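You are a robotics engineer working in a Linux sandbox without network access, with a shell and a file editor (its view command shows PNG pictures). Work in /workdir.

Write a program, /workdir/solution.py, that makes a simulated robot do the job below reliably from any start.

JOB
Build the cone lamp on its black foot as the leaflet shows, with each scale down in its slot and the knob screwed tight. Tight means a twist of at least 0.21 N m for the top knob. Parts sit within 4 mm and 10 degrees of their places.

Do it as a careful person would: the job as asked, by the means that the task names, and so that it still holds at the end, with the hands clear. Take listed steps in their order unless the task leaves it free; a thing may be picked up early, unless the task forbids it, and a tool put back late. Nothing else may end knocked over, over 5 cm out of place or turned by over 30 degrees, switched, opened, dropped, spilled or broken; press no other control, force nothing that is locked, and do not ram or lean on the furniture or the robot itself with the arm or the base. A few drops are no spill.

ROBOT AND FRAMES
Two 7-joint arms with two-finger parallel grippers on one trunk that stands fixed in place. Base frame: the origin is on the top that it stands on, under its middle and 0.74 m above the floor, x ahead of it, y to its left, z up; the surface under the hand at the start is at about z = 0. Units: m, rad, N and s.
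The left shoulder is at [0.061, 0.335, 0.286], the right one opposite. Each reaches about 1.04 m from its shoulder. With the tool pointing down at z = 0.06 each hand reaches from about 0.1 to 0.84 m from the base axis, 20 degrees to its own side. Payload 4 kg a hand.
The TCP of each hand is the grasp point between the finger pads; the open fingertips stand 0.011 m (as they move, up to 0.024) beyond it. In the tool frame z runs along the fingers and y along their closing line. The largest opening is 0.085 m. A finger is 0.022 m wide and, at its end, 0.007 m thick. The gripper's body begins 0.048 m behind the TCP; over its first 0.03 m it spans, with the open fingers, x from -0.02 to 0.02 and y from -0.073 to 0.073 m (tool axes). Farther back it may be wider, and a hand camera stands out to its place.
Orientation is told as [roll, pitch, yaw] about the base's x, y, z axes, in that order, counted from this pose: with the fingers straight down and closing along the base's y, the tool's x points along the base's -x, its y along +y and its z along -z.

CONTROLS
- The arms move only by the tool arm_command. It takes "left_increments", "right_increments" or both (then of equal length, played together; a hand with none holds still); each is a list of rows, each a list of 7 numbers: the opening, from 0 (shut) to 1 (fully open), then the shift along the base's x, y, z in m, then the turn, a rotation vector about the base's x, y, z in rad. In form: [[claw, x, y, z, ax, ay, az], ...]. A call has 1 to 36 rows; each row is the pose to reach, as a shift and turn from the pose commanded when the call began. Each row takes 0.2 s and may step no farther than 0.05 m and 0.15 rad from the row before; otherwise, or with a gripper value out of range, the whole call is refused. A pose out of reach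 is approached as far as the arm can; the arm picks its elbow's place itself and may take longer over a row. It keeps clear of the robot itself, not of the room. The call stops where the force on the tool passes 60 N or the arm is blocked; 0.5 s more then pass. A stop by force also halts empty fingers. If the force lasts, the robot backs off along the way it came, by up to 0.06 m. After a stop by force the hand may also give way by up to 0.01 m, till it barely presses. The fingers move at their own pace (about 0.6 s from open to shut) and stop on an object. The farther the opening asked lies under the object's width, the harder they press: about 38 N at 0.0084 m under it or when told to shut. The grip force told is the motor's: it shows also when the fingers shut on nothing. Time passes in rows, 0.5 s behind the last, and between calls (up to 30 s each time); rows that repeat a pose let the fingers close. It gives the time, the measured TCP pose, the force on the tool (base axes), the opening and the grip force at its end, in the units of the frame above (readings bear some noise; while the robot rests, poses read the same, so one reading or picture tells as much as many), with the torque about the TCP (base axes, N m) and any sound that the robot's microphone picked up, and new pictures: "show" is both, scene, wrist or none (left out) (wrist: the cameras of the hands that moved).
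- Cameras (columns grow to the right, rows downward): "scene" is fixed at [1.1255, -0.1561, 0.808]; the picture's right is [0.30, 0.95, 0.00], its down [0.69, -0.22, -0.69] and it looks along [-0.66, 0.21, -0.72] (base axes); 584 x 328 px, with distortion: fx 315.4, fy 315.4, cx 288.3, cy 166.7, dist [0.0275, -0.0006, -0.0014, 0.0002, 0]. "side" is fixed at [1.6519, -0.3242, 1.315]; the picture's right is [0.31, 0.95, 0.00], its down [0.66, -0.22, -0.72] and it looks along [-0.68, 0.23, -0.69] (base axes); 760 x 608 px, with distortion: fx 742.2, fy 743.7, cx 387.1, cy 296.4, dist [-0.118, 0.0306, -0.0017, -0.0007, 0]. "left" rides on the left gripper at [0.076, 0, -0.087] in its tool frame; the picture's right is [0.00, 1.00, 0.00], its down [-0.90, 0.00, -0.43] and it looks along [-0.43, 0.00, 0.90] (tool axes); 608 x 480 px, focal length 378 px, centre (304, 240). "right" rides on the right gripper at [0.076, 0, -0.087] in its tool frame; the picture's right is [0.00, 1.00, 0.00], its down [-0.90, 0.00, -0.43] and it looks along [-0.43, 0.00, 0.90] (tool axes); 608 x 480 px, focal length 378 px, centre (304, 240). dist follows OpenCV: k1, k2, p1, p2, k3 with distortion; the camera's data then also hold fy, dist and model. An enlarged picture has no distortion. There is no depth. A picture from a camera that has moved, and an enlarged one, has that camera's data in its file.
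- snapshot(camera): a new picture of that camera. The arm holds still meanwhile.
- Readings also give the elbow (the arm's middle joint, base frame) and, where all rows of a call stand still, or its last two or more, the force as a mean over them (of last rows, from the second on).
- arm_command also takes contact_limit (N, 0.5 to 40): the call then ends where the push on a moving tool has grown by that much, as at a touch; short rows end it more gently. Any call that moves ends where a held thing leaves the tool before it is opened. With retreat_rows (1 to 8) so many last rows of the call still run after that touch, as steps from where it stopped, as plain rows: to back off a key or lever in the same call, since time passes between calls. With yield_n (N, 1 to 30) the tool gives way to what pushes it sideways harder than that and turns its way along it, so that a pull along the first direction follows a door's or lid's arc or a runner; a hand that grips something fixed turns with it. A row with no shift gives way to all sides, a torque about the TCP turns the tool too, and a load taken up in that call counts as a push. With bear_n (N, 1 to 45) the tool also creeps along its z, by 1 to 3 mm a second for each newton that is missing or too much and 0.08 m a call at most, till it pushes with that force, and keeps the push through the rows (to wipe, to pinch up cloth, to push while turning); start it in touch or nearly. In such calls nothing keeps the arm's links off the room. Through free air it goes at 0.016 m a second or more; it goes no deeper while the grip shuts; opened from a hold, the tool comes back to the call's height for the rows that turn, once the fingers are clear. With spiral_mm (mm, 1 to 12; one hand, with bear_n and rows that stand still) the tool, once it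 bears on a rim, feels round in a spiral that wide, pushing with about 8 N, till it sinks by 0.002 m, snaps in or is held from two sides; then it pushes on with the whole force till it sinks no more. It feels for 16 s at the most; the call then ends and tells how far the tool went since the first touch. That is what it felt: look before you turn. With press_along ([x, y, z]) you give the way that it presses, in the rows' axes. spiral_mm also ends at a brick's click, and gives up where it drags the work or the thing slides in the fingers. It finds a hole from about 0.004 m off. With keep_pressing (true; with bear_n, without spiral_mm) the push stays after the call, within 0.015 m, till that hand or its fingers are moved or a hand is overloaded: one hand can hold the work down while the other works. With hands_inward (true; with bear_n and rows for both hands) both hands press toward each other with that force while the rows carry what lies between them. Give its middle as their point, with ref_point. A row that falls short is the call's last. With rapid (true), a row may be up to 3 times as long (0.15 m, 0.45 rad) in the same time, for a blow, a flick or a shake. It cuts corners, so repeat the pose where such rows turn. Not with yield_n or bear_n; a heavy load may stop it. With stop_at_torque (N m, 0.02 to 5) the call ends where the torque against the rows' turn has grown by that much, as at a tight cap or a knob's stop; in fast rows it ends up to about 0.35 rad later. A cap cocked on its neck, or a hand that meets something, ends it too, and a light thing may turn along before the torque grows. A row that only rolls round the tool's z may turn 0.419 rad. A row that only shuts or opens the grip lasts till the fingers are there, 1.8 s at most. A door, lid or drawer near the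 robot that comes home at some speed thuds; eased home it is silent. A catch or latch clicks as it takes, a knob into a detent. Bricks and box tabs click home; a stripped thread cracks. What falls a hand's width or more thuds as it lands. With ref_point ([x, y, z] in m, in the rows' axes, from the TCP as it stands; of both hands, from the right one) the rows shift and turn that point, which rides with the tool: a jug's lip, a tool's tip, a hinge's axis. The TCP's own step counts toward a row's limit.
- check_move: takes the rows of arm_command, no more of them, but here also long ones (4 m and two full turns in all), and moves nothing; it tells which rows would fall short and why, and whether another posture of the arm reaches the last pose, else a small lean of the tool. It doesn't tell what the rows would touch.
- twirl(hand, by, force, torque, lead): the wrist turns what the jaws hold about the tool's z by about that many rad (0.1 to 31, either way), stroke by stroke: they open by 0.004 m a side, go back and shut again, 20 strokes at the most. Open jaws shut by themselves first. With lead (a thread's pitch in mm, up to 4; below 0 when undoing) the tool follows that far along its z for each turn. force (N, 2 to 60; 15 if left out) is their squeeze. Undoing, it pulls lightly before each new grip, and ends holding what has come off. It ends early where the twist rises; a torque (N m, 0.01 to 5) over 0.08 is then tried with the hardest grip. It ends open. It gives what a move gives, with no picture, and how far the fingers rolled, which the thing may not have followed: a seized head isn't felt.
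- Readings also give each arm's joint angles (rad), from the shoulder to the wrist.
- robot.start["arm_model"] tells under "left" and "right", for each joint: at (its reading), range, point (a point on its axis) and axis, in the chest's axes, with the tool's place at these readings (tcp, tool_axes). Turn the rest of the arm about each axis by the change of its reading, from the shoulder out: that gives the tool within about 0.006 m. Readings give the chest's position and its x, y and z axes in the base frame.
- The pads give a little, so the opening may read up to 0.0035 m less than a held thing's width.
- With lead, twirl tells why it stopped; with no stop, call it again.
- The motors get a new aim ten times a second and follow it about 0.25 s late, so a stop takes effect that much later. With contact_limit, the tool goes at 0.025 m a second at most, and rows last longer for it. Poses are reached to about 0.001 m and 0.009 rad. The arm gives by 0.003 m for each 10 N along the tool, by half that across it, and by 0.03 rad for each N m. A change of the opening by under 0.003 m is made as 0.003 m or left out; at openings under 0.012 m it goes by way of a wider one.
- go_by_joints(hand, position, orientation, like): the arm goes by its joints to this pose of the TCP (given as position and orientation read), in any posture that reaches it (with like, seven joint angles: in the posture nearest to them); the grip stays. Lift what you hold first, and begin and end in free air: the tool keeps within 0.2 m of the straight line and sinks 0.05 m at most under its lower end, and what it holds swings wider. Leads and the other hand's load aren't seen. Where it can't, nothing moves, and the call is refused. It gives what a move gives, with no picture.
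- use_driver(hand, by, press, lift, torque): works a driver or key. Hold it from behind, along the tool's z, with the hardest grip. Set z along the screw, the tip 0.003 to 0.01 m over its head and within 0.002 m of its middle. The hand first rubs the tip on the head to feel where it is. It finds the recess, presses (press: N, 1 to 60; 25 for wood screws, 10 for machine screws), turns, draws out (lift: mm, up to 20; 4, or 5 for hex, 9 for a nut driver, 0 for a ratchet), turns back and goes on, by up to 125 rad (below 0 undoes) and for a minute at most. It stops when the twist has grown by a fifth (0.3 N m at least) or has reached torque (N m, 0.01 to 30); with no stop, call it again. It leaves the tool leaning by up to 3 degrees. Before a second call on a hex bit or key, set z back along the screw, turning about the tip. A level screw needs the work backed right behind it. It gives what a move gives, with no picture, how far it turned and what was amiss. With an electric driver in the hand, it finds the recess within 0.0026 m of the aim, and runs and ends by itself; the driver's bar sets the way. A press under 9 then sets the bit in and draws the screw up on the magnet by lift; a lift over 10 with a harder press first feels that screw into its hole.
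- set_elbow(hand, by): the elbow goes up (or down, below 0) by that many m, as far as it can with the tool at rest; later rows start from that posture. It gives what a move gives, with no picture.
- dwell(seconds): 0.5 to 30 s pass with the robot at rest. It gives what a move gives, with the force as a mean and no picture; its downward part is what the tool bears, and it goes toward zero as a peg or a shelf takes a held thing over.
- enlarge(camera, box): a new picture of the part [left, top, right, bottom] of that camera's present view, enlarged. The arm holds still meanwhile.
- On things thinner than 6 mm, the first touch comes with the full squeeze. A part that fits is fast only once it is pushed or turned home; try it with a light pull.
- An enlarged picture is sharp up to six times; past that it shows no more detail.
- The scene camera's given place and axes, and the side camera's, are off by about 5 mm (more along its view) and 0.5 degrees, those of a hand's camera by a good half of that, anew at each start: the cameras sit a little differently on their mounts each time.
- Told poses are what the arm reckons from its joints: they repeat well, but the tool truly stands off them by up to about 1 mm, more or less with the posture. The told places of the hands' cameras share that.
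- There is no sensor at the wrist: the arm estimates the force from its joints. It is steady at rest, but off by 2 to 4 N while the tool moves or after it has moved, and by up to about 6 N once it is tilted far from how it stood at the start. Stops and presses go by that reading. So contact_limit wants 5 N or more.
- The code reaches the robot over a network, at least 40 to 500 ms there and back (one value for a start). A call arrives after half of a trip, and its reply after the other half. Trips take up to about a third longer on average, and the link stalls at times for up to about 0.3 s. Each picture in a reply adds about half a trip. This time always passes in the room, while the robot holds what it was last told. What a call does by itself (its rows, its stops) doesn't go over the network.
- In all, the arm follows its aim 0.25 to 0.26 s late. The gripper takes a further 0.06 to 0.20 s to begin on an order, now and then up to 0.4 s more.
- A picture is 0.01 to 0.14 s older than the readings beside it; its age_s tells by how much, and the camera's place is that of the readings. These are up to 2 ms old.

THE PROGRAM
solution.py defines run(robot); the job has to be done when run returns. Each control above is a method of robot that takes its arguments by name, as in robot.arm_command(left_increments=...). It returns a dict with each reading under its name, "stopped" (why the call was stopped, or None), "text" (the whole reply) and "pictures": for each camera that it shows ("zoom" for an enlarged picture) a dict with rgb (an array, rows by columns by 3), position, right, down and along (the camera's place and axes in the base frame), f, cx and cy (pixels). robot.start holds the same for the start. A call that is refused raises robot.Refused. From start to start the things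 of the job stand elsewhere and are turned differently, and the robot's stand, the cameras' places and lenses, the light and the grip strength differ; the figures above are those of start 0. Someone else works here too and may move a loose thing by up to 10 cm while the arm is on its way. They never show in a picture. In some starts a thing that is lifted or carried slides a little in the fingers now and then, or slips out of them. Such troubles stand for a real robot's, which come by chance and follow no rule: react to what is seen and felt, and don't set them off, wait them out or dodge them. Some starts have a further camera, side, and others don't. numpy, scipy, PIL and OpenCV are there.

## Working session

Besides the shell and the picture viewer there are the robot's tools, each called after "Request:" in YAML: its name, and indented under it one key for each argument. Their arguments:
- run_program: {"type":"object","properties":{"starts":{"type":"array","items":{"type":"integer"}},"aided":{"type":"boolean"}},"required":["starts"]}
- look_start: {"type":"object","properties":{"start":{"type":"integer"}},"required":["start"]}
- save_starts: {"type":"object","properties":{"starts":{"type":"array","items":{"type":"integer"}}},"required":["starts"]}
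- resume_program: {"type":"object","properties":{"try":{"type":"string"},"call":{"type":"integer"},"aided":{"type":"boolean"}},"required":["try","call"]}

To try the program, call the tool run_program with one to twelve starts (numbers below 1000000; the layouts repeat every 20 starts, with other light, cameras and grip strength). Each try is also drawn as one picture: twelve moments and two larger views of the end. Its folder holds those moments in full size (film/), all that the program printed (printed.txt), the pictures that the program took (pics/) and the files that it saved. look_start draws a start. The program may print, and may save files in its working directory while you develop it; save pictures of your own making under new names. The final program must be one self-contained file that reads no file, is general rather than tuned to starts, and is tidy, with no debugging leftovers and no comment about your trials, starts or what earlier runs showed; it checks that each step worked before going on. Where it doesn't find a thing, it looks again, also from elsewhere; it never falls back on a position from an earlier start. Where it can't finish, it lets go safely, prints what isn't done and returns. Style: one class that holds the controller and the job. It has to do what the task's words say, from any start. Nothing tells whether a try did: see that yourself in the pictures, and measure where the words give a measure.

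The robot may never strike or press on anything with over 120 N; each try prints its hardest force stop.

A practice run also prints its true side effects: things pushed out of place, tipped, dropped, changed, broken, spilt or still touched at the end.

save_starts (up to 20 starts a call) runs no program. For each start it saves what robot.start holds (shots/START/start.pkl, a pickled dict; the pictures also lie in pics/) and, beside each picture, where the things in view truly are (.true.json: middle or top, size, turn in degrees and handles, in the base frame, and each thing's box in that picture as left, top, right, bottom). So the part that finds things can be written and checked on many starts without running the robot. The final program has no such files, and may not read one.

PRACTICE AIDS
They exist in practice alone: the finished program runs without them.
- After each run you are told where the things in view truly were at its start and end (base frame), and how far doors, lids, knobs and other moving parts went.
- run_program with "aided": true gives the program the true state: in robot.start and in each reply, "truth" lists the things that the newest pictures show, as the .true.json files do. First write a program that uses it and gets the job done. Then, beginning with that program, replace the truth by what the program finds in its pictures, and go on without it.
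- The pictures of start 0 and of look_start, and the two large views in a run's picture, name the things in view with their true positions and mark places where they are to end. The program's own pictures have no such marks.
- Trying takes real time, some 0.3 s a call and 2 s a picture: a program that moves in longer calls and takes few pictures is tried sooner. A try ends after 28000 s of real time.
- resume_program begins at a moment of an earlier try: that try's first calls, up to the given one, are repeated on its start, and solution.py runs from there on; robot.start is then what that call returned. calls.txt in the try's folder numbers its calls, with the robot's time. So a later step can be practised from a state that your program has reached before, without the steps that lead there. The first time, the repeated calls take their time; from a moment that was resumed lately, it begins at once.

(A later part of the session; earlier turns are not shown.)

```bash
cd /workdir
./build.sh x16.py && cat src/a_geom.py src/b_models.py
```

```text
"""Builds the cone lamp: sleeve, three rings with their scales, and the knob.

Poses are 4 x 4 matrices in the base frame. Things are found by fitting the edges of their
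models to the hand cameras' pictures, on the table as well as in the fingers.
"""
import contextlib
import itertools
from functools import partial
from types import SimpleNamespace as Record

import cv2
import numpy as np
from numpy.linalg import inv, norm
from scipy.optimize import least_squares, linear_sum_assignment
from scipy.spatial import cKDTree
from scipy.spatial.transform import Rotation

MM, DEG = 1e-3, np.pi / 180
HANDS = ("left", "right")
NO_FACES = np.zeros((0, 3, 3))


# ---------------------------------------------------------------- poses

def length(v):
    return np.sqrt(np.einsum("...i,...i", v, v))


def unit(v):
    return v / np.maximum(length(v), 1e-12)[..., None]


def wrap(angle):
    return (angle + np.pi) % (2 * np.pi) - np.pi


def pose(x=0.0, y=0.0, z=0.0, rx=0.0, ry=0.0, rz=0.0):
    """A shift and a rotation vector as a matrix; arrays give a stack of matrices."""
    six = np.stack(np.broadcast_arrays(x, y, z, rx, ry, rz), -1).astype(float)
    flat = six.reshape(-1, 6)
    poses = np.tile(np.eye(4), (len(flat), 1, 1))
    poses[:, :3, :3] = Rotation.from_rotvec(flat[:, 3:]).as_matrix()
    poses[:, :3, 3] = flat[:, :3]
    return poses.reshape(six.shape[:-1] + (4, 4))


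def twist(T):
    """The shift and the rotation vector of a pose."""
    return np.concatenate([T[..., :3, 3], Rotation.from_matrix(T[..., :3, :3]).as_rotvec()], -1)


def carry(T, points):
    return np.asarray(points) @ np.swapaxes(T[..., :3, :3], -1, -2) + T[..., None, :3, 3]


def heading(T):
    return np.arctan2(T[..., 1, 0], T[..., 0, 0])


def lean(T):
    return np.arccos(np.clip(T[..., 2, 2], -1, 1))


def spread(**ranges):
    """All poses on a grid; each coordinate is given as (reach either way, step)."""
    axes = [np.arange(-round(reach / step), round(reach / step) + 1) * step for reach, step in ranges.values()]
    return pose(**{name: grid.ravel() for name, grid in zip(ranges, np.meshgrid(*axes))})


def any_way(chance, count):
    return pose(0, 0, 0, *Rotation.from_quat(chance.normal(size=(count, 4))).as_rotvec().T)


def tool(yaw=0.0, tilt=0.0):
    """Fingers down, the camera behind them as seen along yaw; a tilt points them along yaw."""
    return pose(rz=yaw) @ pose(ry=np.pi - tilt)


# ---------------------------------------------------------------- shapes

def skin(grid, tone=0):
    """Edge samples, triangles and surface points of a sheet given as a grid of vertices in mm.

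    An edge sample holds its point, its tangent, the normals of the faces beside it (zero where
    the edge is sharp, and so seen from all sides) and the tone: 1 if darker on its left, -1 if
    lighter, 0 if that depends on the light.
    """
    grid = np.asarray(grid, float) * MM
    a, b, c, d = grid[:-1, :-1], grid[:-1, 1:], grid[1:, 1:], grid[1:, :-1]
    normals = unit(np.cross(c - a, d - b))
    edges = []
    for G, N in ((grid, normals), (grid.swapaxes(0, 1), normals.swapaxes(0, 1))):
        closed = len(G) > 2 and np.allclose(G[0], G[-1])
        N = np.pad(N, ((1, 1), (0, 0), (0, 0)), "wrap" if closed else "constant")
        for i, j in np.ndindex(len(G) - closed, G.shape[1] - 1):
            step, sides = G[i, j + 1] - G[i, j], np.r_[N[i, j], N[i + 1, j]]
            bend = sides[:3] @ sides[3:]
            count = int(norm(step) / (3 * MM) + 0.9) * (bend < 0.9999)
            edges += [np.r_[G[i, j] + step * (k + 0.5) / count, unit(step), sides * (bend > 0.6), tone]
                      for k in range(count)]
    faces = np.concatenate([np.stack(corners, 2).reshape(-1, 3, 3) for corners in ((a, b, c), (a, c, d))])
    faces = faces[norm(np.cross(faces[:, 1] - faces[:, 0], faces[:, 2] - faces[:, 0]), axis=1) > 1e-10]
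    down, across = (np.linspace(0, G.shape[0] - 1, int(norm(np.diff(G, axis=0), axis=2).max() / (2.5 * MM) + 1)
                                * (G.shape[0] - 1) + 1) for G in (grid, grid.swapaxes(0, 1)))
    cloud = cv2.remap(grid.astype(np.float32), *np.meshgrid(across.astype(np.float32), down.astype(np.float32)),
                      cv2.INTER_LINEAR, borderMode=cv2.BORDER_REPLICATE).reshape(-1, 3)
    return Record(edges=np.array(edges).reshape(-1, 13), faces=faces, cloud=cloud)


def outline(corners, tone):
    """A flat mark such as the mouth of a hole, counter-clockwise as seen from outside."""
    corners = np.asarray(corners, float) * MM
    edges = []
    for a, b in zip(corners[:-1], corners[1:]):
        count = int(norm(b - a) / (2 * MM) + 0.9)
        edges += [np.r_[a + (b - a) * (k + 1) / (count + 1), unit(b - a), np.zeros(6), tone] for k in range(count)]
    return Record(edges=np.array(edges), faces=NO_FACES, cloud=np.zeros((0, 3)))


def polygon(radius, z, sides=32):
    """Corners round the z axis; the radius is that of the flats, one of which faces x."""
    angles = (np.arange(sides + 1) + 0.5) * 2 * np.pi / sides
    corner = radius / np.cos(np.pi / sides) if sides < 12 else radius * (1 + 3.3 / sides ** 2)
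    return np.c_[corner * np.cos(angles), corner * np.sin(angles), np.full(sides + 1, z)]


def lathe(profile, sides=32):
    return skin([polygon(radius, z, sides) for radius, z in profile])


def oblong(x, y, z):
    return np.array([[x[i], y[j], z] for i, j in ((0, 0), (1, 0), (1, 1), (0, 1), (0, 0))], float)


def block(x, y, z):
    mid_x, mid_y = [np.mean(x)] * 2, [np.mean(y)] * 2
    return skin([oblong(mid_x, mid_y, z[0]), oblong(x, y, z[0]), oblong(x, y, z[1]), oblong(mid_x, mid_y, z[1])])


def plain(shape):
    """A shape that is in the way but whose edges are not looked for."""
    return Record(edges=shape.edges[:0], faces=shape.faces, cloud=shape.cloud)


def moved(T, shape):
    turned = (shape.edges[:, 3:12].reshape(-1, 3) @ T[:3, :3].T).reshape(-1, 9)
    return Record(edges=np.c_[carry(T, shape.edges[:, :3]), turned, shape.edges[:, 12]],
                  faces=carry(T, shape.faces), cloud=carry(T, shape.cloud))


def differ(shape, A, B):
    """Whether a shape takes up other room in one pose than in another."""
    return cKDTree(carry(A, shape.cloud)).query(carry(B, shape.cloud))[0].mean() > 2 * MM


def evenly(rows, count):
    return rows[np.linspace(0, len(rows) - 1, min(len(rows), count)).astype(int)]


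def thinned(rows, cell):
    return rows[np.unique(np.round(rows[:, :3] / cell), axis=0, return_index=True)[1]]


def join(*pieces, **facts):
    edges, faces, cloud = (np.concatenate([getattr(piece, name) for piece in pieces])
                           for name in ("edges", "faces", "cloud"))
    return Record(edges=edges, faces=faces, cloud=thinned(cloud.astype(float), 2.5 * MM), **facts)


def leaf(stations, camber):
    """The vertices of a cupped leaf from its middle line; each station is (outward, up, half width)."""
    x, z, half = np.array(stations, float).T
    along = unit(np.gradient(np.c_[x, z], axis=0))
    y = half[:, None] * np.linspace(-1, 1, 7)
    drop = camber * y ** 2
    return np.stack([x[:, None] + along[:, 1:] * drop, y, z[:, None] - along[:, :1] * drop], -1)


# ---------------------------------------------------------------- the hand

CAMERA = pose(0.076, 0, -0.087) @ pose(ry=-25.46 * DEG) @ pose(rz=90 * DEG)


def fingertip(opening):
    """How far the fingertips stand beyond the TCP at an opening."""
    return np.interp(opening, [0, 0.03, 0.056, 0.07, 0.085], [0.0245, 0.0238, 0.0205, 0.017, 0.011])


def finger_faces(opening):
    half, tip = opening / MM / 2, fingertip(opening) / MM
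    boxes = [((-11, 11), (half, half + 7), (tip - 38, tip)), ((-13, 13), (half + 2, half + 14), (tip - 45, tip - 12)),
             ((-19, 19), (half + 4, half + 28), (-60, tip - 38))]
    return np.concatenate([block(x, side * np.array(y), z).faces for x, y, z in boxes for side in (1, -1)])


def hand_balls(opening):
    """The hand as balls in the tool frame: centre, radius and the room that each should keep."""
    half, tip = opening / MM / 2, fingertip(opening) / MM
    body, swing = 28 + 0.8 * half, 0.58 - np.arcsin((half - 5.7) / 57.5)
    outer_link = np.linspace((30.6 + 31.7 * np.cos(swing), 31.7 * np.sin(swing) - 83.5), (half + 25, tip - 51), 5)
    groups = [*(((-7, 7), [y], [z], 7, 5) for y, z in outer_link),
              ((-7.4, 0, 7.4), [half + 3.5], [tip - 3.6], 3.6, 1.5),
              ((-7.4, 0, 7.4), [half + 3.5], tip - np.array([10, 17, 25, 33]), 3.7, 3),
              ((-6, 6), [half + 8], tip - np.array([19, 30, 40]), 7, 4),
              ((-7, 7), [half + 16], (-29, -44), 13, 6),
              ((-10, 10), (body / 5, body * 3 / 5, body), (-58, -72), 11, 7),
              ((75, 95), [12], (-90, -108), 15, 10),
              ((-42,), [14], (-95, -118), 17, 10),
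              ((-18, 18), [18], [-98], 21, 10),
              ((0,), [0], (-130, -170, -210, -250), 46, 15),
              ((0,), [0], [-310], 62, 20)]
    return MM * np.unique([(x, side * y, z, radius, room) for xs, ys, zs, radius, room in groups
                           for x, y, z, side in itertools.product(xs, ys, zs, (1, -1))], axis=0)


def crowding(gaps, room):
    """A cost for the worst of some gaps that should each keep some room."""
    worst = np.maximum(1 - gaps / room, 0).max(-1, initial=0)
    return 5 * worst ** 2 + 50 * (worst > 1)


def clash(tools, opening, other_tool, other_opening):
    """For poses of one hand, a cost for coming close to the other hand."""
    ours, theirs = hand_balls(opening), hand_balls(other_opening)
    gaps = length(carry(inv(other_tool) @ tools, ours[:, :3])[:, :, None] - theirs[:, :3]) - theirs[:, 3]
    return crowding(gaps.min(-1) - ours[:, 3], 2 * ours[:, 4])


# ---------------------------------------------------------------- the kit, in mm
# A rest is a way in which a part lies on a level surface: its pose there, and the point, the
# width and the hue of a spot on it that stands out from above. Redness is log(red / green).
# A makeshift is a kind of grip that only serves to pass a part to the other hand.

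DARK, WHITE, BROWN = (-0.33, -0.33, -0.33), (0, 0, 1), (1.5, -1.7, -0.3)


def steep(*tilts):
    """Tilts of the hand, in degrees, with costs that favour an upright one."""
    return {tilt: np.sqrt(abs(tilt)) / 4 + 0.2 * (tilt > 0) for tilt in tilts}


def round_grips(width, floor, tilts, sides=24, ends=(pose(),), flat=None):
    """Ways to hold a round part by a wall whose free height begins at floor.

    A twelve-sided wall is best held by its flats, one of which faces the yaw given as flat.
    """
    tools, costs = [], []
    for (tilt, cost), yaw, end in itertools.product(tilts.items(), np.arange(sides) * 2 * np.pi / sides, ends):
        corner = np.clip(tilt / 45, -1, 1) * 7 * MM
        low = 4 * MM + (7 * MM - abs(corner)) * abs(np.sin(tilt * DEG))
        tools.append(end @ pose(z=floor * MM + low) @ tool(yaw, tilt * DEG)
                     @ pose(-corner, 0, 4 * MM - fingertip(width * MM)))
        costs.append(cost + (flat is not None and 1.5 * abs(np.sin(6 * (yaw - flat * DEG)))))
    return Record(tools=np.array(tools), costs=np.array(costs), width=width * MM)


def hooks(holes):
    """Ways to set a corner of the shut fingertips over one of the foremost holes of a thing that is to go along x."""
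    corners = [pose(x * 11 * MM, y * 7 * MM, fingertip(0), rz=np.arctan2(-y, -x)) for x in (1, -1) for y in (1, -1)]
    leans = tool(np.arange(-90, 91, 30)[:, None] * DEG, np.array([-35, -45]) * DEG).reshape(-1, 1, 4, 4)
    foremost = holes[holes[:, 0] > holes[:, 0].mean() - 1e-9]
    tools = (pose(*foremost.T)[:, None, None] @ leans @ inv(corners)).reshape(-1, 4, 4)
    return Record(hooked=True, tools=tools, clear=pose(z=0.02) @ tools, gaps=np.zeros(len(tools)),
                  costs=np.zeros(len(tools)))


def rear(points, lane):
    return points[np.abs(points[:, 1] - lane) < 0.01, 0].min()


def pushers(points, lane):
    """Ways to set the shut fingertips just over the ground, a gap behind a thing, to push along x in a lane."""
    gap, turn, tilt = np.array(list(itertools.product(
        (0.008, 0.02), np.arange(24) * 15 * DEG, np.array([0, -8, -14, -25, 25, -45, 45, -62]) * DEG))).T
    half = np.hypot(11 * np.cos(turn), 7 * np.sin(turn)) * MM
    tips = pose(rear(points, lane) - half - gap, lane, (3 + 11 * np.abs(np.sin(tilt))) * MM)
    tools = tips @ tool(turn, tilt) @ pose(z=-fingertip(0))
    return Record(hooked=False, tools=tools, clear=tools @ pose(z=-0.05), gaps=gap, costs=3 - np.cos(4 * turn))


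def swivels(points, lane, ways):
    """How a thing with its weight at the origin gives way to a finger in a lane: it turns rather than slides."""
    steps, turns = [pose()], pose(rz=np.array(sorted(range(-30, 31, 3), key=abs)) * DEG)
    for way in ways[1:]:
        options = (pose(x=ways[:2])[:, None] @ steps[-1] @ turns).reshape(-1, 4, 4)
        room = length(carry(options, points)[..., :2] - (rear(points, lane) + way - 9 * MM, lane)).min(1)
        steps.append(options[np.minimum(room, 8.5 * MM).argmax()])
    return np.array(steps)


def head_grips(slants):
    """Ways to hold a scale by its head, clear of the leaf's neck and with the leaf in view."""
    back = 7.2 + slants / 8 + np.minimum(slants + 20, 0) / 10
    tips = pose(-back * MM, 0, (1.8 + np.abs(slants) / 8) * MM, ry=slants * DEG)
    return Record(tools=tips @ tool(np.pi) @ pose(z=-fingertip(12 * MM)), costs=np.abs(slants) / 8, width=12 * MM)


def leaf_grips(grid):
    """Ways to hold a scale across its leaf, and ways to pinch the leaf's rim."""
    def ways(frames, slants, width, depth):
        tips = np.array(frames)[:, None, None] @ pose(ry=slants * DEG)[:, None] @ pose(rz=np.array([0, np.pi]))
        return Record(tools=tips.reshape(-1, 4, 4) @ pose(z=depth - fingertip(width)), width=width,
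                      costs=np.tile(np.repeat(np.abs(np.sin(slants * DEG)), 2), len(frames)))

    grid = grid * MM
    along = unit(np.gradient(grid, axis=0))
    width, rims = 2 * grid[:, -1, 1].max(), []
    widest = grid[:, -1, 1] > width / 2 - 0.3 * MM
    x, _, z = along[widest, -1].mean(0)
    middle = pose(*(grid[widest, -1].mean(0) * (1, 0, 1)), ry=np.arctan2(-z, x))
    for row, (edge, inner) in itertools.product(range(5, 10), ((0, 1), (-1, -2))):
        inward = unit(grid[row, inner] - grid[row, edge])
        normal = unit(np.cross(inward, along[row, inner]))
        rims.append(pose(*grid[row, edge]))
        rims[-1][:3, :3] = np.c_[np.cross(normal, inward), normal, inward]
    slants = np.arange(-45, 46, 15)
    return [ways([middle], np.r_[slants, slants + 180], width, 6 * MM), ways(rims, slants[1:-1], 3 * MM, 13 * MM)]


def ring(name, radius, slot_radius, slot_angles, hub, grips):
    slots = pose(rz=np.array(slot_angles) * DEG) @ pose(x=slot_radius * MM, z=10 * MM)
    mouths = [outline(carry(slot, oblong((-3.2, 3.2), (-5.2, 5.2), 0) * MM) / MM, 1) for slot in slots]
    body = [plain(lathe([(0, 0), (radius, 0), (radius, 10), (0, 10)])), outline(polygon(6.2, hub, 6), 1),
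            outline(polygon(radius, 10, 120), 0)]
    if hub > 10:
        body += [plain(lathe([(15, 10), (15, hub), (0, hub)])), outline(polygon(15, hub, 48), -1)]
    return join(*body, *mouths, name=name, slots=slots, height=hub * MM, fold=len(slots), grips=grips,
                redness=(0.0, 0.55), rests=[(pose(), (0, 0, hub), 12, DARK)])


def scale(name, redness, camber, stations):
    tab = skin([oblong((0, 0), (0, 0), -9.5), oblong((-1.8, 1.8), (-3.8, 3.8), -9.5),
                oblong((-3, 3), (-5, 5), -8.3), oblong((-3, 3), (-5, 5), 0)])
    grid, grips = leaf(stations, camber), head_grips(np.arange(-20, 21, 5))
    return join(HEAD, plain(tab), skin(grid), name=name, redness=redness, rests=[], grips=grips, passing_grips=grips,
                steep_grips=head_grips(np.arange(-45, 21, 5)), makeshifts=leaf_grips(grid))


def rack(kind, rows):
    slots = np.array([pose(rz=row * np.pi) @ pose(0.016, y) for row in range(rows) for y in (-0.1, 0, 0.1)])
    board = join(plain(block((-25, 25), (-135, 135), (-10, 0))), plain(block((-6, 6), (-125, 125), (-92, -10))),
                 outline(oblong((-25, 25), (-135, 135), 0), 0), name="rack", slots=slots, kind=kind)
    return join(board, *(moved(slot, kind) for slot in slots), board=board, slots=slots, fold=rows,
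                name=f"rack of {kind.name}s", rests=[(pose(), (17.5, 0, 14), 13, DARK)])


HEAD = skin([oblong((1, 1), (0, 0), 0), oblong((-6, 9), (-6, 6), 0), oblong((-6, 9), (-6, 6), 13.3),
             oblong((-5.3, 8.3), (-5.3, 5.3), 14), oblong((1, 1), (0, 0), 14)])
FOOT = join(lathe([(55.9, 10), (55.9, 24.5), (53, 28), (45, 30), (0, 30)]),
            lathe([(6, 30), (6, 197), (4.55, 200), (0, 200)], 6),
            lathe([(2.85, 200), (2.85, 217), (2.05, 218), (0, 218)], 12), name="foot")
FOOT_RIM = join(outline(polygon(55.9, 24.5, 64), 1), name="foot", fold=0,
                rests=[(pose(z=-10 * MM), (0, 0, 24.5), 112, DARK)])
POST_TIP = join(*(outline(polygon(*size), -1) for size in ((6, 197, 6), (4.55, 200, 6), (2.05, 218, 16))))
SLEEVE = join(lathe([(0, 0), (17, 0), (17, 85), (0, 85)], 48), outline(polygon(7.5, 85), 1),
              outline(polygon(7.5, 0)[::-1], 1), name="sleeve", height=85 * MM, fold=0, redness=(-0.2, 0.35),
              grips=round_grips(34, 60, {-60: 0, -52: 0.3, -70: 0.3, 50: 1, 60: 1, -25: 1, 0: 1}, 24,
                                (pose(), pose(z=85 * MM, rx=np.pi))),
              rests=[(pose(), (0, 0, 85), 15, DARK), (pose(z=17 * MM, ry=90 * DEG), (0, 0, 42), 40, WHITE)])
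KNOB = join(lathe([(0, 0), (9, 0), (9, 19)]), lathe([(0, 19), (15.8, 19), (15.8, 30), (8, 34), (0, 34)], 16),
            outline(polygon(15.8, 30, 16), 0), outline(polygon(3.3, 0, 16)[::-1], 1),
            name="knob", height=34 * MM, fold=16, redness=(0.3, 1.2),
            grips=round_grips(31.5, 18, steep(0, -8, 8, -15, 15, -25, 25, -40, 40, -55, 55, -70, 70), 48),
            turning_grips=round_grips(31.5, 19, {0: 0}, 16), passing_grips=round_grips(31.5, 19, {0: 0}, 16),
            makeshifts=[round_grips(18, -14, steep(0, -10, 10, -20, 20), 16, [pose(rx=np.pi)])],
            rests=[(pose(), (0, 0, 28), 31, BROWN), (pose(z=34 * MM, rx=np.pi), (0, 0, 24), 31, BROWN),
                   (pose(z=8.5 * MM, ry=71 * DEG), (0, 0, 25), 26, BROWN)])
RINGS = [
    ring("large ring", 56, 46, range(0, 360, 60), 40,
         round_grips(30, 15, {-35: 0, -45: 0.5, 35: 1, 0: 0.5}, flat=15)),
    ring("medium ring", 46, 36, range(30, 360, 60), 35,
         round_grips(30, 14, {0: 0.2, -25: 0, -40: 0.5, 25: 1}, flat=15)),
    ring("small ring", 29, 20, range(0, 360, 120), 10,
         round_grips(58, 1.8, steep(0, -10, 10, -20, 20, -35, 40, -48, -55, -62), 36, flat=0))]
SCALES = [
    scale("large scale", (0.45, 1.3), 0.0071, [
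        (5.5, 10.4, 5.8), (11.1, 10.2, 9.1), (16.0, 7.8, 16.2), (20.0, 3.1, 23.0), (24.4, -3.7, 28.9),
        (28.2, -11.5, 31.6), (31.2, -20.1, 33.6), (33.4, -29.0, 33.6), (35.4, -38.5, 33.1),
        (37.2, -48.0, 29.3), (38.8, -57.5, 24.4), (40.3, -67.6, 13.4), (41.5, -77.7, 1.4)]),
    scale("medium scale", (0.5, 1.3), 0.0084, [
        (5.5, 10.4, 5.7), (10.5, 10.2, 8.3), (15.1, 8.1, 11.7), (19.6, 4.9, 17.2), (25.1, 0.1, 24.6),
        (30.3, -5.8, 28.4), (34.9, -12.6, 31.1), (38.6, -20.0, 32.1), (42.1, -28.0, 32.1),
        (45.1, -36.3, 29.0), (47.5, -44.6, 24.1), (49.5, -53.6, 14.2), (51.0, -62.7, 1.1)]),
    scale("small scale", (0.0, 0.5), 0.0081, [
        (5.5, 10.4, 5.6), (9.6, 10.5, 7.8), (13.6, 9.4, 10.2), (17.6, 7.5, 15.1), (22.8, 4.4, 23.8),
        (27.9, 0.6, 28.4), (32.8, -4.0, 31.7), (37.3, -9.0, 32.7), (41.6, -14.7, 32.8),
        (45.5, -20.6, 30.1), (49.1, -26.8, 26.2), (52.3, -33.6, 17.2), (55.0, -40.6, 2.4)])]
RACKS = [rack(kind, rows) for kind, rows in zip(SCALES, (2, 2, 1))]
LEAFLET = join(plain(skin([[(x, y, z) for x in (-265, 340)] for y, z in ((-185, 0), (-300, 295), (-335, 295))])),
               name="leaflet")
PEG = join(plain(block((-79, -74), (113, 118), (10, 24))), name="peg on the mat")
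SHADE = join(plain(lathe([(56, 47), (88, 47), (88, 120), (75, 160), (29, 213)])), name="finished shade")
MAT_TOP, RACK_TOP, FOOT_TOP, HEX_TOP, POST_TOP = 10 * MM, 101.7 * MM, 30.3 * MM, 200 * MM, 218 * MM
THREAD_TOP, TAB = 205.5 * MM, 9.5 * MM
```

```bash
cd /workdir && sed -n 1,420p src/e_job.py
```

```text
# ---------------------------------------------------------------- the controller and the job

WIDEST, SHUT, PLAY, SAFE_HEIGHT = 85 * MM, 0.5 * MM, 11 * MM, 0.25
OVERVIEWS = [(0, 0.33, 0.22, 170), (0, 0.56, 0.05, 140), (1, 0.66, -0.16, -170)]
SECOND_VIEWS = [(1, 0.47, -0.15, -135), (0, 0.42, 0.12, 135), (0, 0.62, 0.2, 180), (1, 0.68, 0.0, -150)]
POST_VIEWS = [(135, -25, 0.52), (50, -25, 0.42), (135, -30, 0.39), (215, -30, 0.39), (270, -15, 0.39)]
MISSES = [(0, 0), (0, 0), (1.3, 0), (-1.3, 0), (0, 1.3), (0, -1.3)]
TOO_COSTLY, TWIST = 40, 0.35
RESTING = (0.01, 0.01, 0.005, 0.07, 0.07, 0.2)
DESCENT = pose(z=np.arange(6) * 0.025)[:, None]
LANES, WAYS = np.array([-48, -32, -20, -8, 0, 8, 20, 32, 48]) * MM, np.arange(22) * 0.0125


def is_scale(part):
    return any(part.shape is kind for kind in SCALES)


class Lamp:
    """The controller and the job. A step that fails raises RuntimeError."""

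    def __init__(self, robot):
        self.robot, self.readings, self.troubles = robot, dict(robot.start), (RuntimeError, ValueError, robot.Refused)
        self.hands = [Record(name=name, side=side, shoulder=np.array([0.0605, side * 0.3354, 0.2857]),
                             mount=pose(), opening=WIDEST, load=None, hold=None, grips=None)
                      for name, side in zip(HANDS, (1, -1))]
        for hand in self.hands:
            hand.aim, hand.trust = self.tcp(hand), 1
        self.things, self.kit, self.chance, self.misgrips = [], pose(), np.random.default_rng(0), []

    # ------------------------------------------------------------ moving

    def call(self, control, **arguments):
        reply = getattr(self.robot, control)(**arguments)
        self.readings.update(reply)
        for hand in self.hands:
            if hand.load:
                hand.load.T = self.tcp(hand) @ hand.hold
        return reply

    def tcp(self, hand):
        T = pose(*self.readings[f"{hand.name}_position"])
        T[:3, :3] = Rotation.from_euler("xyz", self.readings[f"{hand.name}_orientation"]).as_matrix()
        return T @ tool()

    def width(self, hand):
        return self.readings[f"{hand.name}_opening"]

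    def joints(self, hand):
        return self.readings[f"{hand.name}_joint angles"]

    def move(self, hand, poses, **options):
        """Plays poses and tells whether they ran to their end.

        Rows count from the commanded pose, which no reading tells: it is tracked here, and drawn
        toward the readings after moves through free air.
        """
        poses = np.concatenate([line(a, b, 0.041, 0.125) for a, b in zip([hand.aim, *poses], poses)])
        for chunk in np.array_split(poses, len(poses) // (37 if options else 17) + 1):
            turns = Rotation.from_matrix(chunk[:, :3, :3] @ hand.aim[:3, :3].T).as_rotvec()
            rows = np.c_[np.full(len(chunk), hand.opening / WIDEST), chunk[:, :3, 3] - hand.aim[:3, 3], turns]
            reply = self.call("arm_command", **{f"{hand.name}_increments": rows.tolist()}, **options)
            miss = twist(inv(chunk[-1]) @ self.tcp(hand))
            if hand.load and ("left the tool" in (reply["stopped"] or "")
                              or self.width(hand) < max(hand.grips.width - 6 * MM, SHUT)):
                self.lose(hand)
            if reply["stopped"] or "bear_n" in options or norm(miss[:3]) > 8 * MM:
                hand.aim, hand.trust = self.tcp(hand), 1
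                return False
            hand.trust = min(hand.trust + (not options), 8)
            hand.aim = chunk[-1] @ pose(*(miss * (not options) / hand.trust))
        return True

    def lose(self, hand):
        """Notes that the load has slipped out, and where it has most likely come to rest."""
        part, hand.load, hand.aim, hand.trust = hand.load, None, self.tcp(hand), 1
        below = [T for T in self.perches(part) if norm((T - part.T)[:2, 3]) < 0.02]
        part.T = below[0] if below else pose(z=MAT_TOP - carry(part.T, part.shape.cloud)[:, 2].min()) @ part.T
        part.seen = False
        self.set_fingers(hand, hand.grips.width + PLAY)
        raise RuntimeError(f"the {part.shape.name} slipped out of the fingers")

    def feel(self, hand, goal, limit=8, step=4 * MM):
        """Goes straight to a pose unless something is touched on the way."""
        start, trust, way = hand.aim, hand.trust, goal[:3, 3] - hand.aim[:3, 3]
        arrived = self.move(hand, line(start, goal, step, 0.03), contact_limit=limit)
        if not arrived and "row's line" in (self.readings["stopped"] or ""):
            part = (hand.aim[:3, 3] - start[:3, 3]) @ way / max(way @ way, 1e-9)
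            hand.aim, hand.trust = between(start, goal, part), trust
        return arrived

    def glide(self, hand, goal):
        """Goes slowly and straight to a pose nearby."""
        if not self.move(hand, line(hand.aim, goal, 0.012, 0.05)):
            raise RuntimeError(f"the {hand.name} hand was stopped on its way")

    def set_fingers(self, hand, opening):
        hand.opening, aim, trust = float(np.clip(opening, 0, WIDEST)), hand.aim, hand.trust
        if self.move(hand, np.array([aim, aim])):
            hand.aim, hand.trust = aim, trust

    def travel(self, hand, goal, opening=None):
        """Goes to a pose through free air, once the other hand is out of the way."""
        for other in self.hands:
            if other is not hand or abs(self.joints(hand)[2]) > (1.2 if hand.load else 0.8):
                self.park(other)
        self.go(hand, goal, opening)

    def park(self, hand):
        """Takes a hand out of the way; an arm whose elbow has swung aside goes there by its joints."""
        position, yaw = [0.42, hand.side * 0.42, 0.4], hand.side * 170 * DEG
        if norm(position - hand.aim[:3, 3]) > 0.03 and abs(self.joints(hand)[2]) < 0.8:
            self.go(hand, pose(*position) @ tool(yaw))
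        if abs(self.joints(hand)[2]) > 0.4:
            balls, tree = self.balls(hand, hand.opening), self.obstacles(hand.load)
            self.move(hand, self.risen(hand, hand.aim, balls, tree, 0.36)[None])
            with contextlib.suppress(self.robot.Refused):
                self.call("go_by_joints", hand=hand.name, position=position, orientation=[0, 0, yaw], like=ELBOW_UP)
                hand.aim, hand.trust = self.tcp(hand), 1
            if norm(position - hand.aim[:3, 3]) > 0.03:
                self.go(hand, pose(*position) @ tool(yaw))

    def go(self, hand, goal, opening=None):
        """Goes to a pose: straight if it is near, else over everything, and by feel where the way is tight."""
        start, tree = hand.aim, self.obstacles(hand.load)
        opening = hand.opening if opening is None else opening
        balls = [self.balls(hand, width) for width in (hand.opening, opening)]
        direct = np.concatenate([[start], line(start, goal, 0.015, 0.06)])
        efforts = self.effort(hand, direct, np.vstack(balls), tree)
        if len(direct) < 9 and efforts.max() <= min(efforts[[0, -1]].max(), 4) + 0.5:
            legs = [(direct[1:], opening)]
        else:
            first, last = (self.risen(hand, T, b, tree) for T, b in zip((start, goal), balls))
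            legs = [(line(start, first, 0.03), hand.opening), (sweep(hand.shoulder, first, last), opening),
                    (line(last, goal, 0.02), opening)]
        for poses, hand.opening in legs:
            tight = self.effort(hand, poses, self.balls(hand, hand.opening), tree).max() > 10
            if not self.move(hand, poses, **({"contact_limit": 20} if tight else {})):
                raise RuntimeError(f"the {hand.name} hand was stopped on its way")

    def risen(self, hand, T, balls, tree, height=SAFE_HEIGHT):
        """The pose over T in which the hand and its load pass over everything."""
        outward = unit(np.r_[T[:2, 3] - hand.shoulder[:2], 0])
        choices = []
        for angle, shift in itertools.product((0, 10, -10, 20, 30, 40), (0, -0.05, 0.05)):
            top = pose(*(T[:3, 3] + shift * outward), *(np.cross(outward, (0, 0, 1)) * angle * DEG))
            top[:3, :3] = top[:3, :3] @ T[:3, :3]
            top[2, 3] += max(height - (carry(top, balls[:, :3])[:, 2] - balls[:, 3]).min(), 0)
            efforts = self.effort(hand, line(T, top, 0.015, 0.06), balls, tree)
            choices.append((np.minimum(efforts, 100).sum() / 3 + abs(angle) / 20 + abs(shift) * 10, top))
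        return min(choices, key=lambda choice: choice[0])[1]

    # ------------------------------------------------------------ room

    def floor(self, points):
        on_mat = (np.abs(carry(inv(self.kit), points)[..., :2]) < (0.42, 0.172)).all(-1)
        return MAT_TOP * on_mat

    def obstacles(self, without=None, scene=None):
        clouds = [carry(thing.T, thing.shape.cloud) for thing in scene or self.things if thing is not without]
        return cKDTree(np.concatenate([np.zeros((1, 3)), *clouds]), balanced_tree=False, compact_nodes=False)

    @staticmethod
    def balls(hand, opening):
        if not hand.load:
            return hand_balls(opening)
        points = carry(hand.hold, thinned(hand.load.shape.cloud, 8 * MM))
        return np.vstack([hand_balls(hand.grips.width), np.c_[points, np.tile([0, 6 * MM], (len(points), 1))]])

    def effort(self, hand, tools, balls, tree):
        """For each tool pose, a cost for straining the arm and for coming close to things."""
        cost = strain(hand.shoulder, tools)
        tools = tools[np.isfinite(cost)]
        centres = np.concatenate([carry(tools, balls[:, :3]), arm_points(hand.shoulder, tools)], 1)
        balls = np.vstack([balls, ARM_BALLS])
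        gaps = centres[..., 2] - self.floor(centres)
        for size in np.unique(balls[:, 3] + balls[:, 4]):
            alike = balls[:, 3] + balls[:, 4] == size
            gaps[:, alike] = np.minimum(gaps[:, alike], tree.query(centres[:, alike], distance_upper_bound=size)[0])
        cost[np.isfinite(cost)] += crowding(gaps - balls[:, 3], balls[:, 4])
        return cost

    def doubt(self, tools):
        """For each tool pose, a cost for being like those that have just been tried in vain."""
        return sum(3 * (length(twist(inv(T) @ tools) / np.repeat([0.04, 0.5], 3)) < 1) for T in self.misgrips)

    def plans(self, part, goals, rise, grips=None, scene=None):
        """For each goal, the cheapest way to take a part and bring it down there from rise above."""
        grips = grips or part.shape.grips
        grasps, balls = part.T @ grips.tools, hand_balls(grips.width + PLAY)
        everything, others, there = self.obstacles(None, scene), self.obstacles(part, scene), self.obstacles(part)
        lifts = [(0, 0, 0.045)]
        if not part.seat:
            lifts += [-0.075 * unit(grasps[:, :3, 2] * (1, 1, 0)) + (0, 0, 0.012),
                      0.06 * unit((0, 0, 0.2) - grasps[:, :3, 2]), 0.055 * unit(part.T[:3, 2] + (0, 0, 1.2))]
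        lifts = [np.broadcast_to(lift, (len(grasps), 3)) for lift in lifts]
        stages = [(k / 9, 0) for k in range(10)] + [(1, k * 0.01) for k in range(1, 7)]
        ways = np.array([[k * lift + (0, 0, up) for k, up in stages] for lift in lifts])
        load = carry(part.T, thinned(part.shape.cloud, 8 * MM))
        gaps = others.query(load + ways[:, 2:, :, None], distance_upper_bound=5 * MM)[0].min((1, 3))
        scraping = np.where(gaps < 2.5 * MM, 20, gaps < 5 * MM) * (not part.seat) + np.sign(range(len(lifts)))[:, None]
        best = [Record(cost=np.inf) for _ in goals]
        for hand in self.hands:
            taking = self.effort(hand, pose(*np.moveaxis(ways[:, :10:3], -1, 0)) @ grasps, balls, everything).max(1)
            taking += scraping + self.doubt(grasps) + grips.costs + 0.1 * np.abs(posture(hand.shoulder, grasps)[:, 0])
            fit = np.argsort(taking.min(0))[:50]
            tools = pose(z=np.array([0, 0.5, 1]) * rise)[:, None, None] @ goals[:, None] @ grips.tools[fit]
            totals = self.effort(hand, tools, balls, there).max(0) + taking.min(0)[fit]
            totals += 0.1 * np.abs(posture(hand.shoulder, tools[0])[..., 3:] - (0, 1.2, 0)).sum(-1)
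            for k, row in enumerate(totals):
                grip = fit[row.argmin()]
                if row.min() < best[k].cost:
                    best[k] = Record(cost=row.min(), hand=hand, grips=grips, grip=grips.tools[grip], index=k,
                                     lift=lifts[taking[:, grip].argmin()][grip])
        return best

    def plan(self, *arguments, **options):
        return min(self.plans(*arguments, **options), key=lambda plan: plan.cost)

    def crowd(self, part, over=-1):
        """All but a part as seen from above, with the shade to come, as far as it stands over a height."""
        points = self.obstacles(part, [*self.things, Record(shape=SHADE, T=self.foot.T)]).data[::3]
        return cKDTree(points[points[:, 2] > over, :2])

    def free_places(self, part):
        """Two sets of poses on the mat, well away from everything: upright ones, and ones tilted as the part lay."""
        spots, holders = self.kit @ spread(x=(0.22, 0.02), y=(0.12, 0.02)), [h for h in self.hands if h.load is part]
        far = np.min([length(spots[:, :2, 3] - hand.shoulder[:2]) for hand in holders or self.hands], 0)
        worth = np.minimum(self.crowd(part).query(spots[:, :2, 3])[0], 0.12) - 0.5 * np.maximum(far - 0.58, 0)
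        upright = (spots[np.argsort(-worth)[:3], None] @ pose(z=MAT_TOP, rz=np.arange(12) * 30 * DEG)).reshape(-1, 4, 4)
        tilt = pose(0, 0, 0, *twist(part.origin if holders else part.T)[3:])
        return upright, upright @ pose(z=-carry(tilt, part.shape.cloud)[:, 2].min()) @ tilt

    def shoves(self, part):
        """Frames under a part's weight with x along a push, each with the means to push and the steps that follow."""
        middle = carry(part.T, (HEAD if is_scale(part) else part.shape).cloud).mean(0)
        for frame in pose(*middle[:2], MAT_TOP, rz=heading(self.kit) + np.arange(24) * 15 * DEG):
            points = carry(inv(frame) @ part.T, thinned(part.shape.cloud, 6 * MM))
            if is_scale(part):
                for lane in LANES[(points[:, 1].min() < LANES) & (LANES < points[:, 1].max())]:
                    yield frame, pushers(points, lane), swivels(points, lane, WAYS)
            else:
                yield frame, pushers(points, 0), pose(x=WAYS)
            if len(part.slots):
                yield frame, hooks(carry(inv(frame) @ part.T, part.slots[:, :3, 3])), pose(x=WAYS)

    def drags(self, part):
        """Ways to slide a part over the mat toward open space; one that may roll stays well short of the mat's edge."""
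        others, everything, crowd, balls = self.obstacles(part), self.obstacles(), self.crowd(part, 0.04), hand_balls(0)
        load, runout = thinned(part.shape.cloud, 8 * MM), np.array([(0, 0, 0), (0 if is_scale(part) else 0.04, 0, 0)])
        around = np.vstack([(0, 0, 0), 0.08 * pose(rz=np.arange(12) * 30 * DEG)[:, :3, 0]])
        for (frame, means, steps), hand in itertools.product(self.shoves(part), self.hands):
            tree, awkward = others if means.hooked else everything, means.costs + 4 * self.doubt(frame @ means.tools)
            starting = awkward + 4 * self.effort(hand, frame @ means.tools, balls, tree)
            if starting.min() > TOO_COSTLY:
                continue
            fit, poses = np.argsort(starting)[:50], frame @ steps @ inv(frame) @ part.T
            room = others.query(carry(poses, load), distance_upper_bound=0.01)[0].min(1)
            barred = (room < min(4 * MM, room[0]) - MM) | (self.floor(carry(frame @ steps, runout)) == 0).any(1)
            spots = carry(poses, load).mean(1)[:, None] + around
            behind_mat = 0.2 + carry(inv(self.kit), spots)[..., 1]
            cramped = 0.1 - np.clip(np.minimum(crowd.query(spots[..., :2])[0], behind_mat), 0, 0.1)
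            ending = 140 * cramped[:, 0] + 90 * cramped.min(1) + 10 * WAYS
            ends = frame @ np.array([means.tools[fit], means.clear[fit]])
            entry = np.concatenate([np.linspace(*ends, 3), DESCENT[1:] @ ends[1]])
            ways = pose(*np.multiply.outer(frame[:3, 0], WAYS[:, None] + means.gaps[fit]))
            sliding = self.effort(hand, ways @ entry[:None if means.hooked else 1, None], balls, others)
            efforts = np.maximum(sliding[0], self.effort(hand, entry, balls, tree).max(0)) + 100 * barred[:, None]
            costs = 4 * np.maximum(np.maximum.accumulate(efforts), sliding.max(0)) + awkward[fit] + ending[:, None]
            for far, k in enumerate(costs.argmin(1)):
                if costs[far, k] < TOO_COSTLY and not self.sits(poses[far], part.T, 0.03, 18 * DEG):
                    yield Record(cost=costs[far, k], hand=hand, hooked=means.hooked, ends=ends[:, k],
                                 ways=ways[:far + 1, k], poses=poses[:far + 1])

    def best_drag(self, part):
        """The best way to slide a part, if any, counting in how well it can be taken afterward."""
        kinds = [getattr(part.shape, "steep_grips", part.shape.grips), *getattr(part.shape, "makeshifts", [])]
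        best, least, tried = None, np.inf, [part.T]
        for choice in sorted(self.drags(part), key=lambda choice: choice.cost):
            part.T = choice.poses[-1]
            if choice.cost < least and not any(self.sits(part.T, T, 0.02, 12 * DEG) for T in tried):
                tried.append(part.T)
                taking = min(TOO_COSTLY, *(self.plan(part, part.T[None], 0.03, kind).cost for kind in kinds))
                if choice.cost + taking < least:
                    best, least = choice, choice.cost + taking
        part.T = tried[0]
        return best

    # ------------------------------------------------------------ looking

    def look(self, hand, *things, margin=12 * MM):
        """A picture from a hand's camera: all of it, or enlarged round some things."""
        if things:
            eye = Record(T=self.tcp(hand) @ CAMERA @ hand.mount, f=378.0, centre=np.array([304, 240]))
            pixels = project(eye, np.concatenate([carry(thing.T, thing.shape.cloud) for thing in things]))
            border = margin * resolution(eye, things[0].T)
            low = np.clip(pixels.min(0) - border, 0, (508, 400))
            high = np.clip(pixels.max(0) + border, low + (100, 80), (608, 480))
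            picture = self.call("enlarge", camera=hand.name, box=[int(v) for v in (*low, *high)])["pictures"]["zoom"]
        else:
            picture = self.call("snapshot", camera=hand.name)["pictures"][hand.name]
        told = pose(*picture["position"])
        told[:3, :3] = Rotation.from_matrix(np.c_[picture["right"], picture["down"], picture["along"]]).as_matrix()
        return Record(rgb=picture["rgb"], hand=hand, told=told, T=told @ hand.mount, f=picture["f"], slopes={},
                      centre=np.array([picture["cx"], picture["cy"]]) - 0.5,
                      root=cv2.GaussianBlur(np.sqrt(picture["rgb"].astype(np.float32) + 8), (0, 0), 0.8),
                      fingers=carry(self.tcp(hand), finger_faces(self.width(hand))))

    def station(self, hand, x, y, z, yaw, tilt=-25):
        """Puts a hand's camera at a place; with this tilt it looks straight down."""
        T = tool(yaw * DEG, tilt * DEG)
        self.travel(hand, pose(*((x, y, z) - (T @ CAMERA)[:3, 3])) @ T, WIDEST)

    def overviews(self, stations):
        views = []
        for index, x, y, yaw in stations:
            self.station(self.hands[index], x, y, 0.52, yaw)
            views.append(self.look(self.hands[index]))
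        return views

    def screens(self, *without):
        return faces_of(self.others(*without))

    def others(self, *without):
        return [thing for thing in self.things if not any(thing is w for w in without)]

    def add(self, shape, T, seat=None):
        slots = np.array(getattr(shape, "slots", []))
        self.things.append(Record(shape=shape, T=T, seat=seat, seen=True, origin=T, slots=slots))
        return self.things[-1]

    def seated_on(self, base):
        return [thing for thing in self.things if thing.seat is base]

    def shift(self, base, change):
        """Notes that a thing has moved, and all that sits on it."""
        base.T = change @ base.T
        for thing in self.seated_on(base):
            self.shift(thing, change)

    def calibrate(self, hand):
        """Looks down the post from several sides, to find it and how the camera sits on the hand."""
        views = []
        for yaw, tilt, height in POST_VIEWS:
            self.station(hand, *self.foot.T[:2, 3], height, hand.side * yaw, tilt)
            views.append(self.look(hand, self.foot))
        post, unknowns = self.foot.T, np.zeros(10)
        for reach, turn in ((0.012, 30 * DEG), (0.002, 0)):
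            sightings = []
            for view, (shape, height, step) in itertools.product(views, ((FOOT_RIM, 0.0245, 1.5 * MM),
                                                                         (POST_TIP, HEX_TOP, 0.4 * MM))):
                view.T, tip = view.told @ hand.mount, shape is POST_TIP
                guesses = post @ spread(x=(reach, step), y=(reach, step), rz=(turn * tip, 10 * DEG))
                fit = locate(shape, post, [view], guesses, (0.01, 0.01, 0.01, 1e-4, 1e-4, 0.1 if tip else 1e-4), step)
                if fit.share > 0.4:
                    sightings.append(Record(seen=inv(view.T) @ fit.T @ pose(z=height), told=view.told, height=height,
                                            tip=tip, yaw=heading(inv(self.foot.T) @ fit.T)))
            if min(sum(s.tip == tip for s in sightings) for tip in (True, False)) < 3:
                raise RuntimeError("the post doesn't show clearly")
            unknowns[9] = np.angle(sum(np.exp(6j * s.yaw) for s in sightings if s.tip)) / 6
            unknowns = least_squares(self.post_errors, unknowns, x_scale=1e-3, loss="soft_l1", args=(sightings,)).x
            hand.mount, post = pose(*unknowns[:6]), self.foot.T @ pose(*unknowns[6:9], rz=unknowns[9])
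        self.foot.T = pose(*post[:2, 3], rz=heading(post))

    def post_errors(self, unknowns, sightings):
        mount, post = pose(*unknowns[:6]), self.foot.T @ pose(*unknowns[6:9], rz=unknowns[9])
        errors = [*(unknowns[:3] / (4 * MM)), *(unknowns[3:6] / 0.007), unknowns[8] / (0.3 * MM)]
        for s in sightings:
            due = inv(s.told @ mount) @ post @ pose(z=s.height)
            a, b = due[:3, 3], s.seen[:3, 3]
            errors += [*((unit(a) - unit(b)) * norm(a) / (0.2 * MM)),
                       wrap(6 * heading(inv(s.seen) @ due)) / 0.024 if s.tip else (norm(a) - norm(b)) / (0.5 * MM)]
        return errors

    def find(self, shape, views, level, give):
        """Searches the views for a shape, and new ones from elsewhere if they don't show it."""
        for stations in ([], SECOND_VIEWS[:2], SECOND_VIEWS[2:]):
            views += self.overviews(stations)
            fit = detect(shape, views, level, give, self.screens())
            if merit(fit) > (0.52 if hasattr(shape, "grips") else 0.4):
                break
        if merit(fit) < 0.4:
            raise RuntimeError(f"the {shape.name} was not found")
        return fit.T

    def survey(self):
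        """Finds the foot, the racks with their scales, and the loose parts."""
        self.things = []
        for hand in self.hands:
            self.park(hand)
        views = self.overviews(OVERVIEWS)
        rim = self.find(FOOT_RIM, views, MAT_TOP, (0.01, 0.01, 1e-3, 1e-4, 1e-4, 1e-4))
        self.foot = self.add(FOOT, pose(*rim[:2, 3]))
        for hand in self.hands[::-1]:
            self.calibrate(hand)
            self.station(hand, *self.foot.T[:2, 3], 0.52, hand.side * 135)
            views.append(self.look(hand))
        for view in views:
            view.T = view.told @ view.hand.mount
        self.racks, self.scales, give = [], [], (0.01, 0.01, 1e-3, 0.003, 0.003, 0.1)
        for shape, kind in zip(RACKS, SCALES):
            T = self.find(shape, views, RACK_TOP, give)
            T = max((refine(shape, T @ pose(y=y), views, give, 4 * MM, self.screens()) for y in (0, -0.1, 0.1)),
                    key=merit).T
            self.racks.append(self.add(shape.board, pose(*T[:2, 3], RACK_TOP, rz=heading(T))))
            self.scales.append([self.add(kind, self.racks[-1].T @ slot, self.racks[-1]) for slot in shape.slots])
        along = unit(self.racks[0].T[:3, 3] - self.racks[1].T[:3, 3])
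        self.kit = pose(*(self.racks[0].T[:2, 3] + self.racks[1].T[:2, 3]) / 2, rz=np.arctan2(along[1], along[0]))
        for fixture in (LEAFLET, PEG):
            self.add(fixture, self.kit)
        *self.rings, self.sleeve, self.knob = (self.add(shape, self.find(shape, views, MAT_TOP / 2, RESTING))
                                               for shape in (*RINGS, SLEEVE, KNOB))

    def inspect(self, hand, part):
        """Looks closely at a part, and tells whether it is about where it should be."""
        views, screens = [self.look(hand, part)], self.screens(part)
        if part.seat:
            fit = locate(part.shape, part.T, views, part.T @ spread(x=(4 * MM, MM), y=(4 * MM, MM)),
                         (0.003, 0.003, 0.0007, 0.02, 0.04, 0.03), MM, screens)
```

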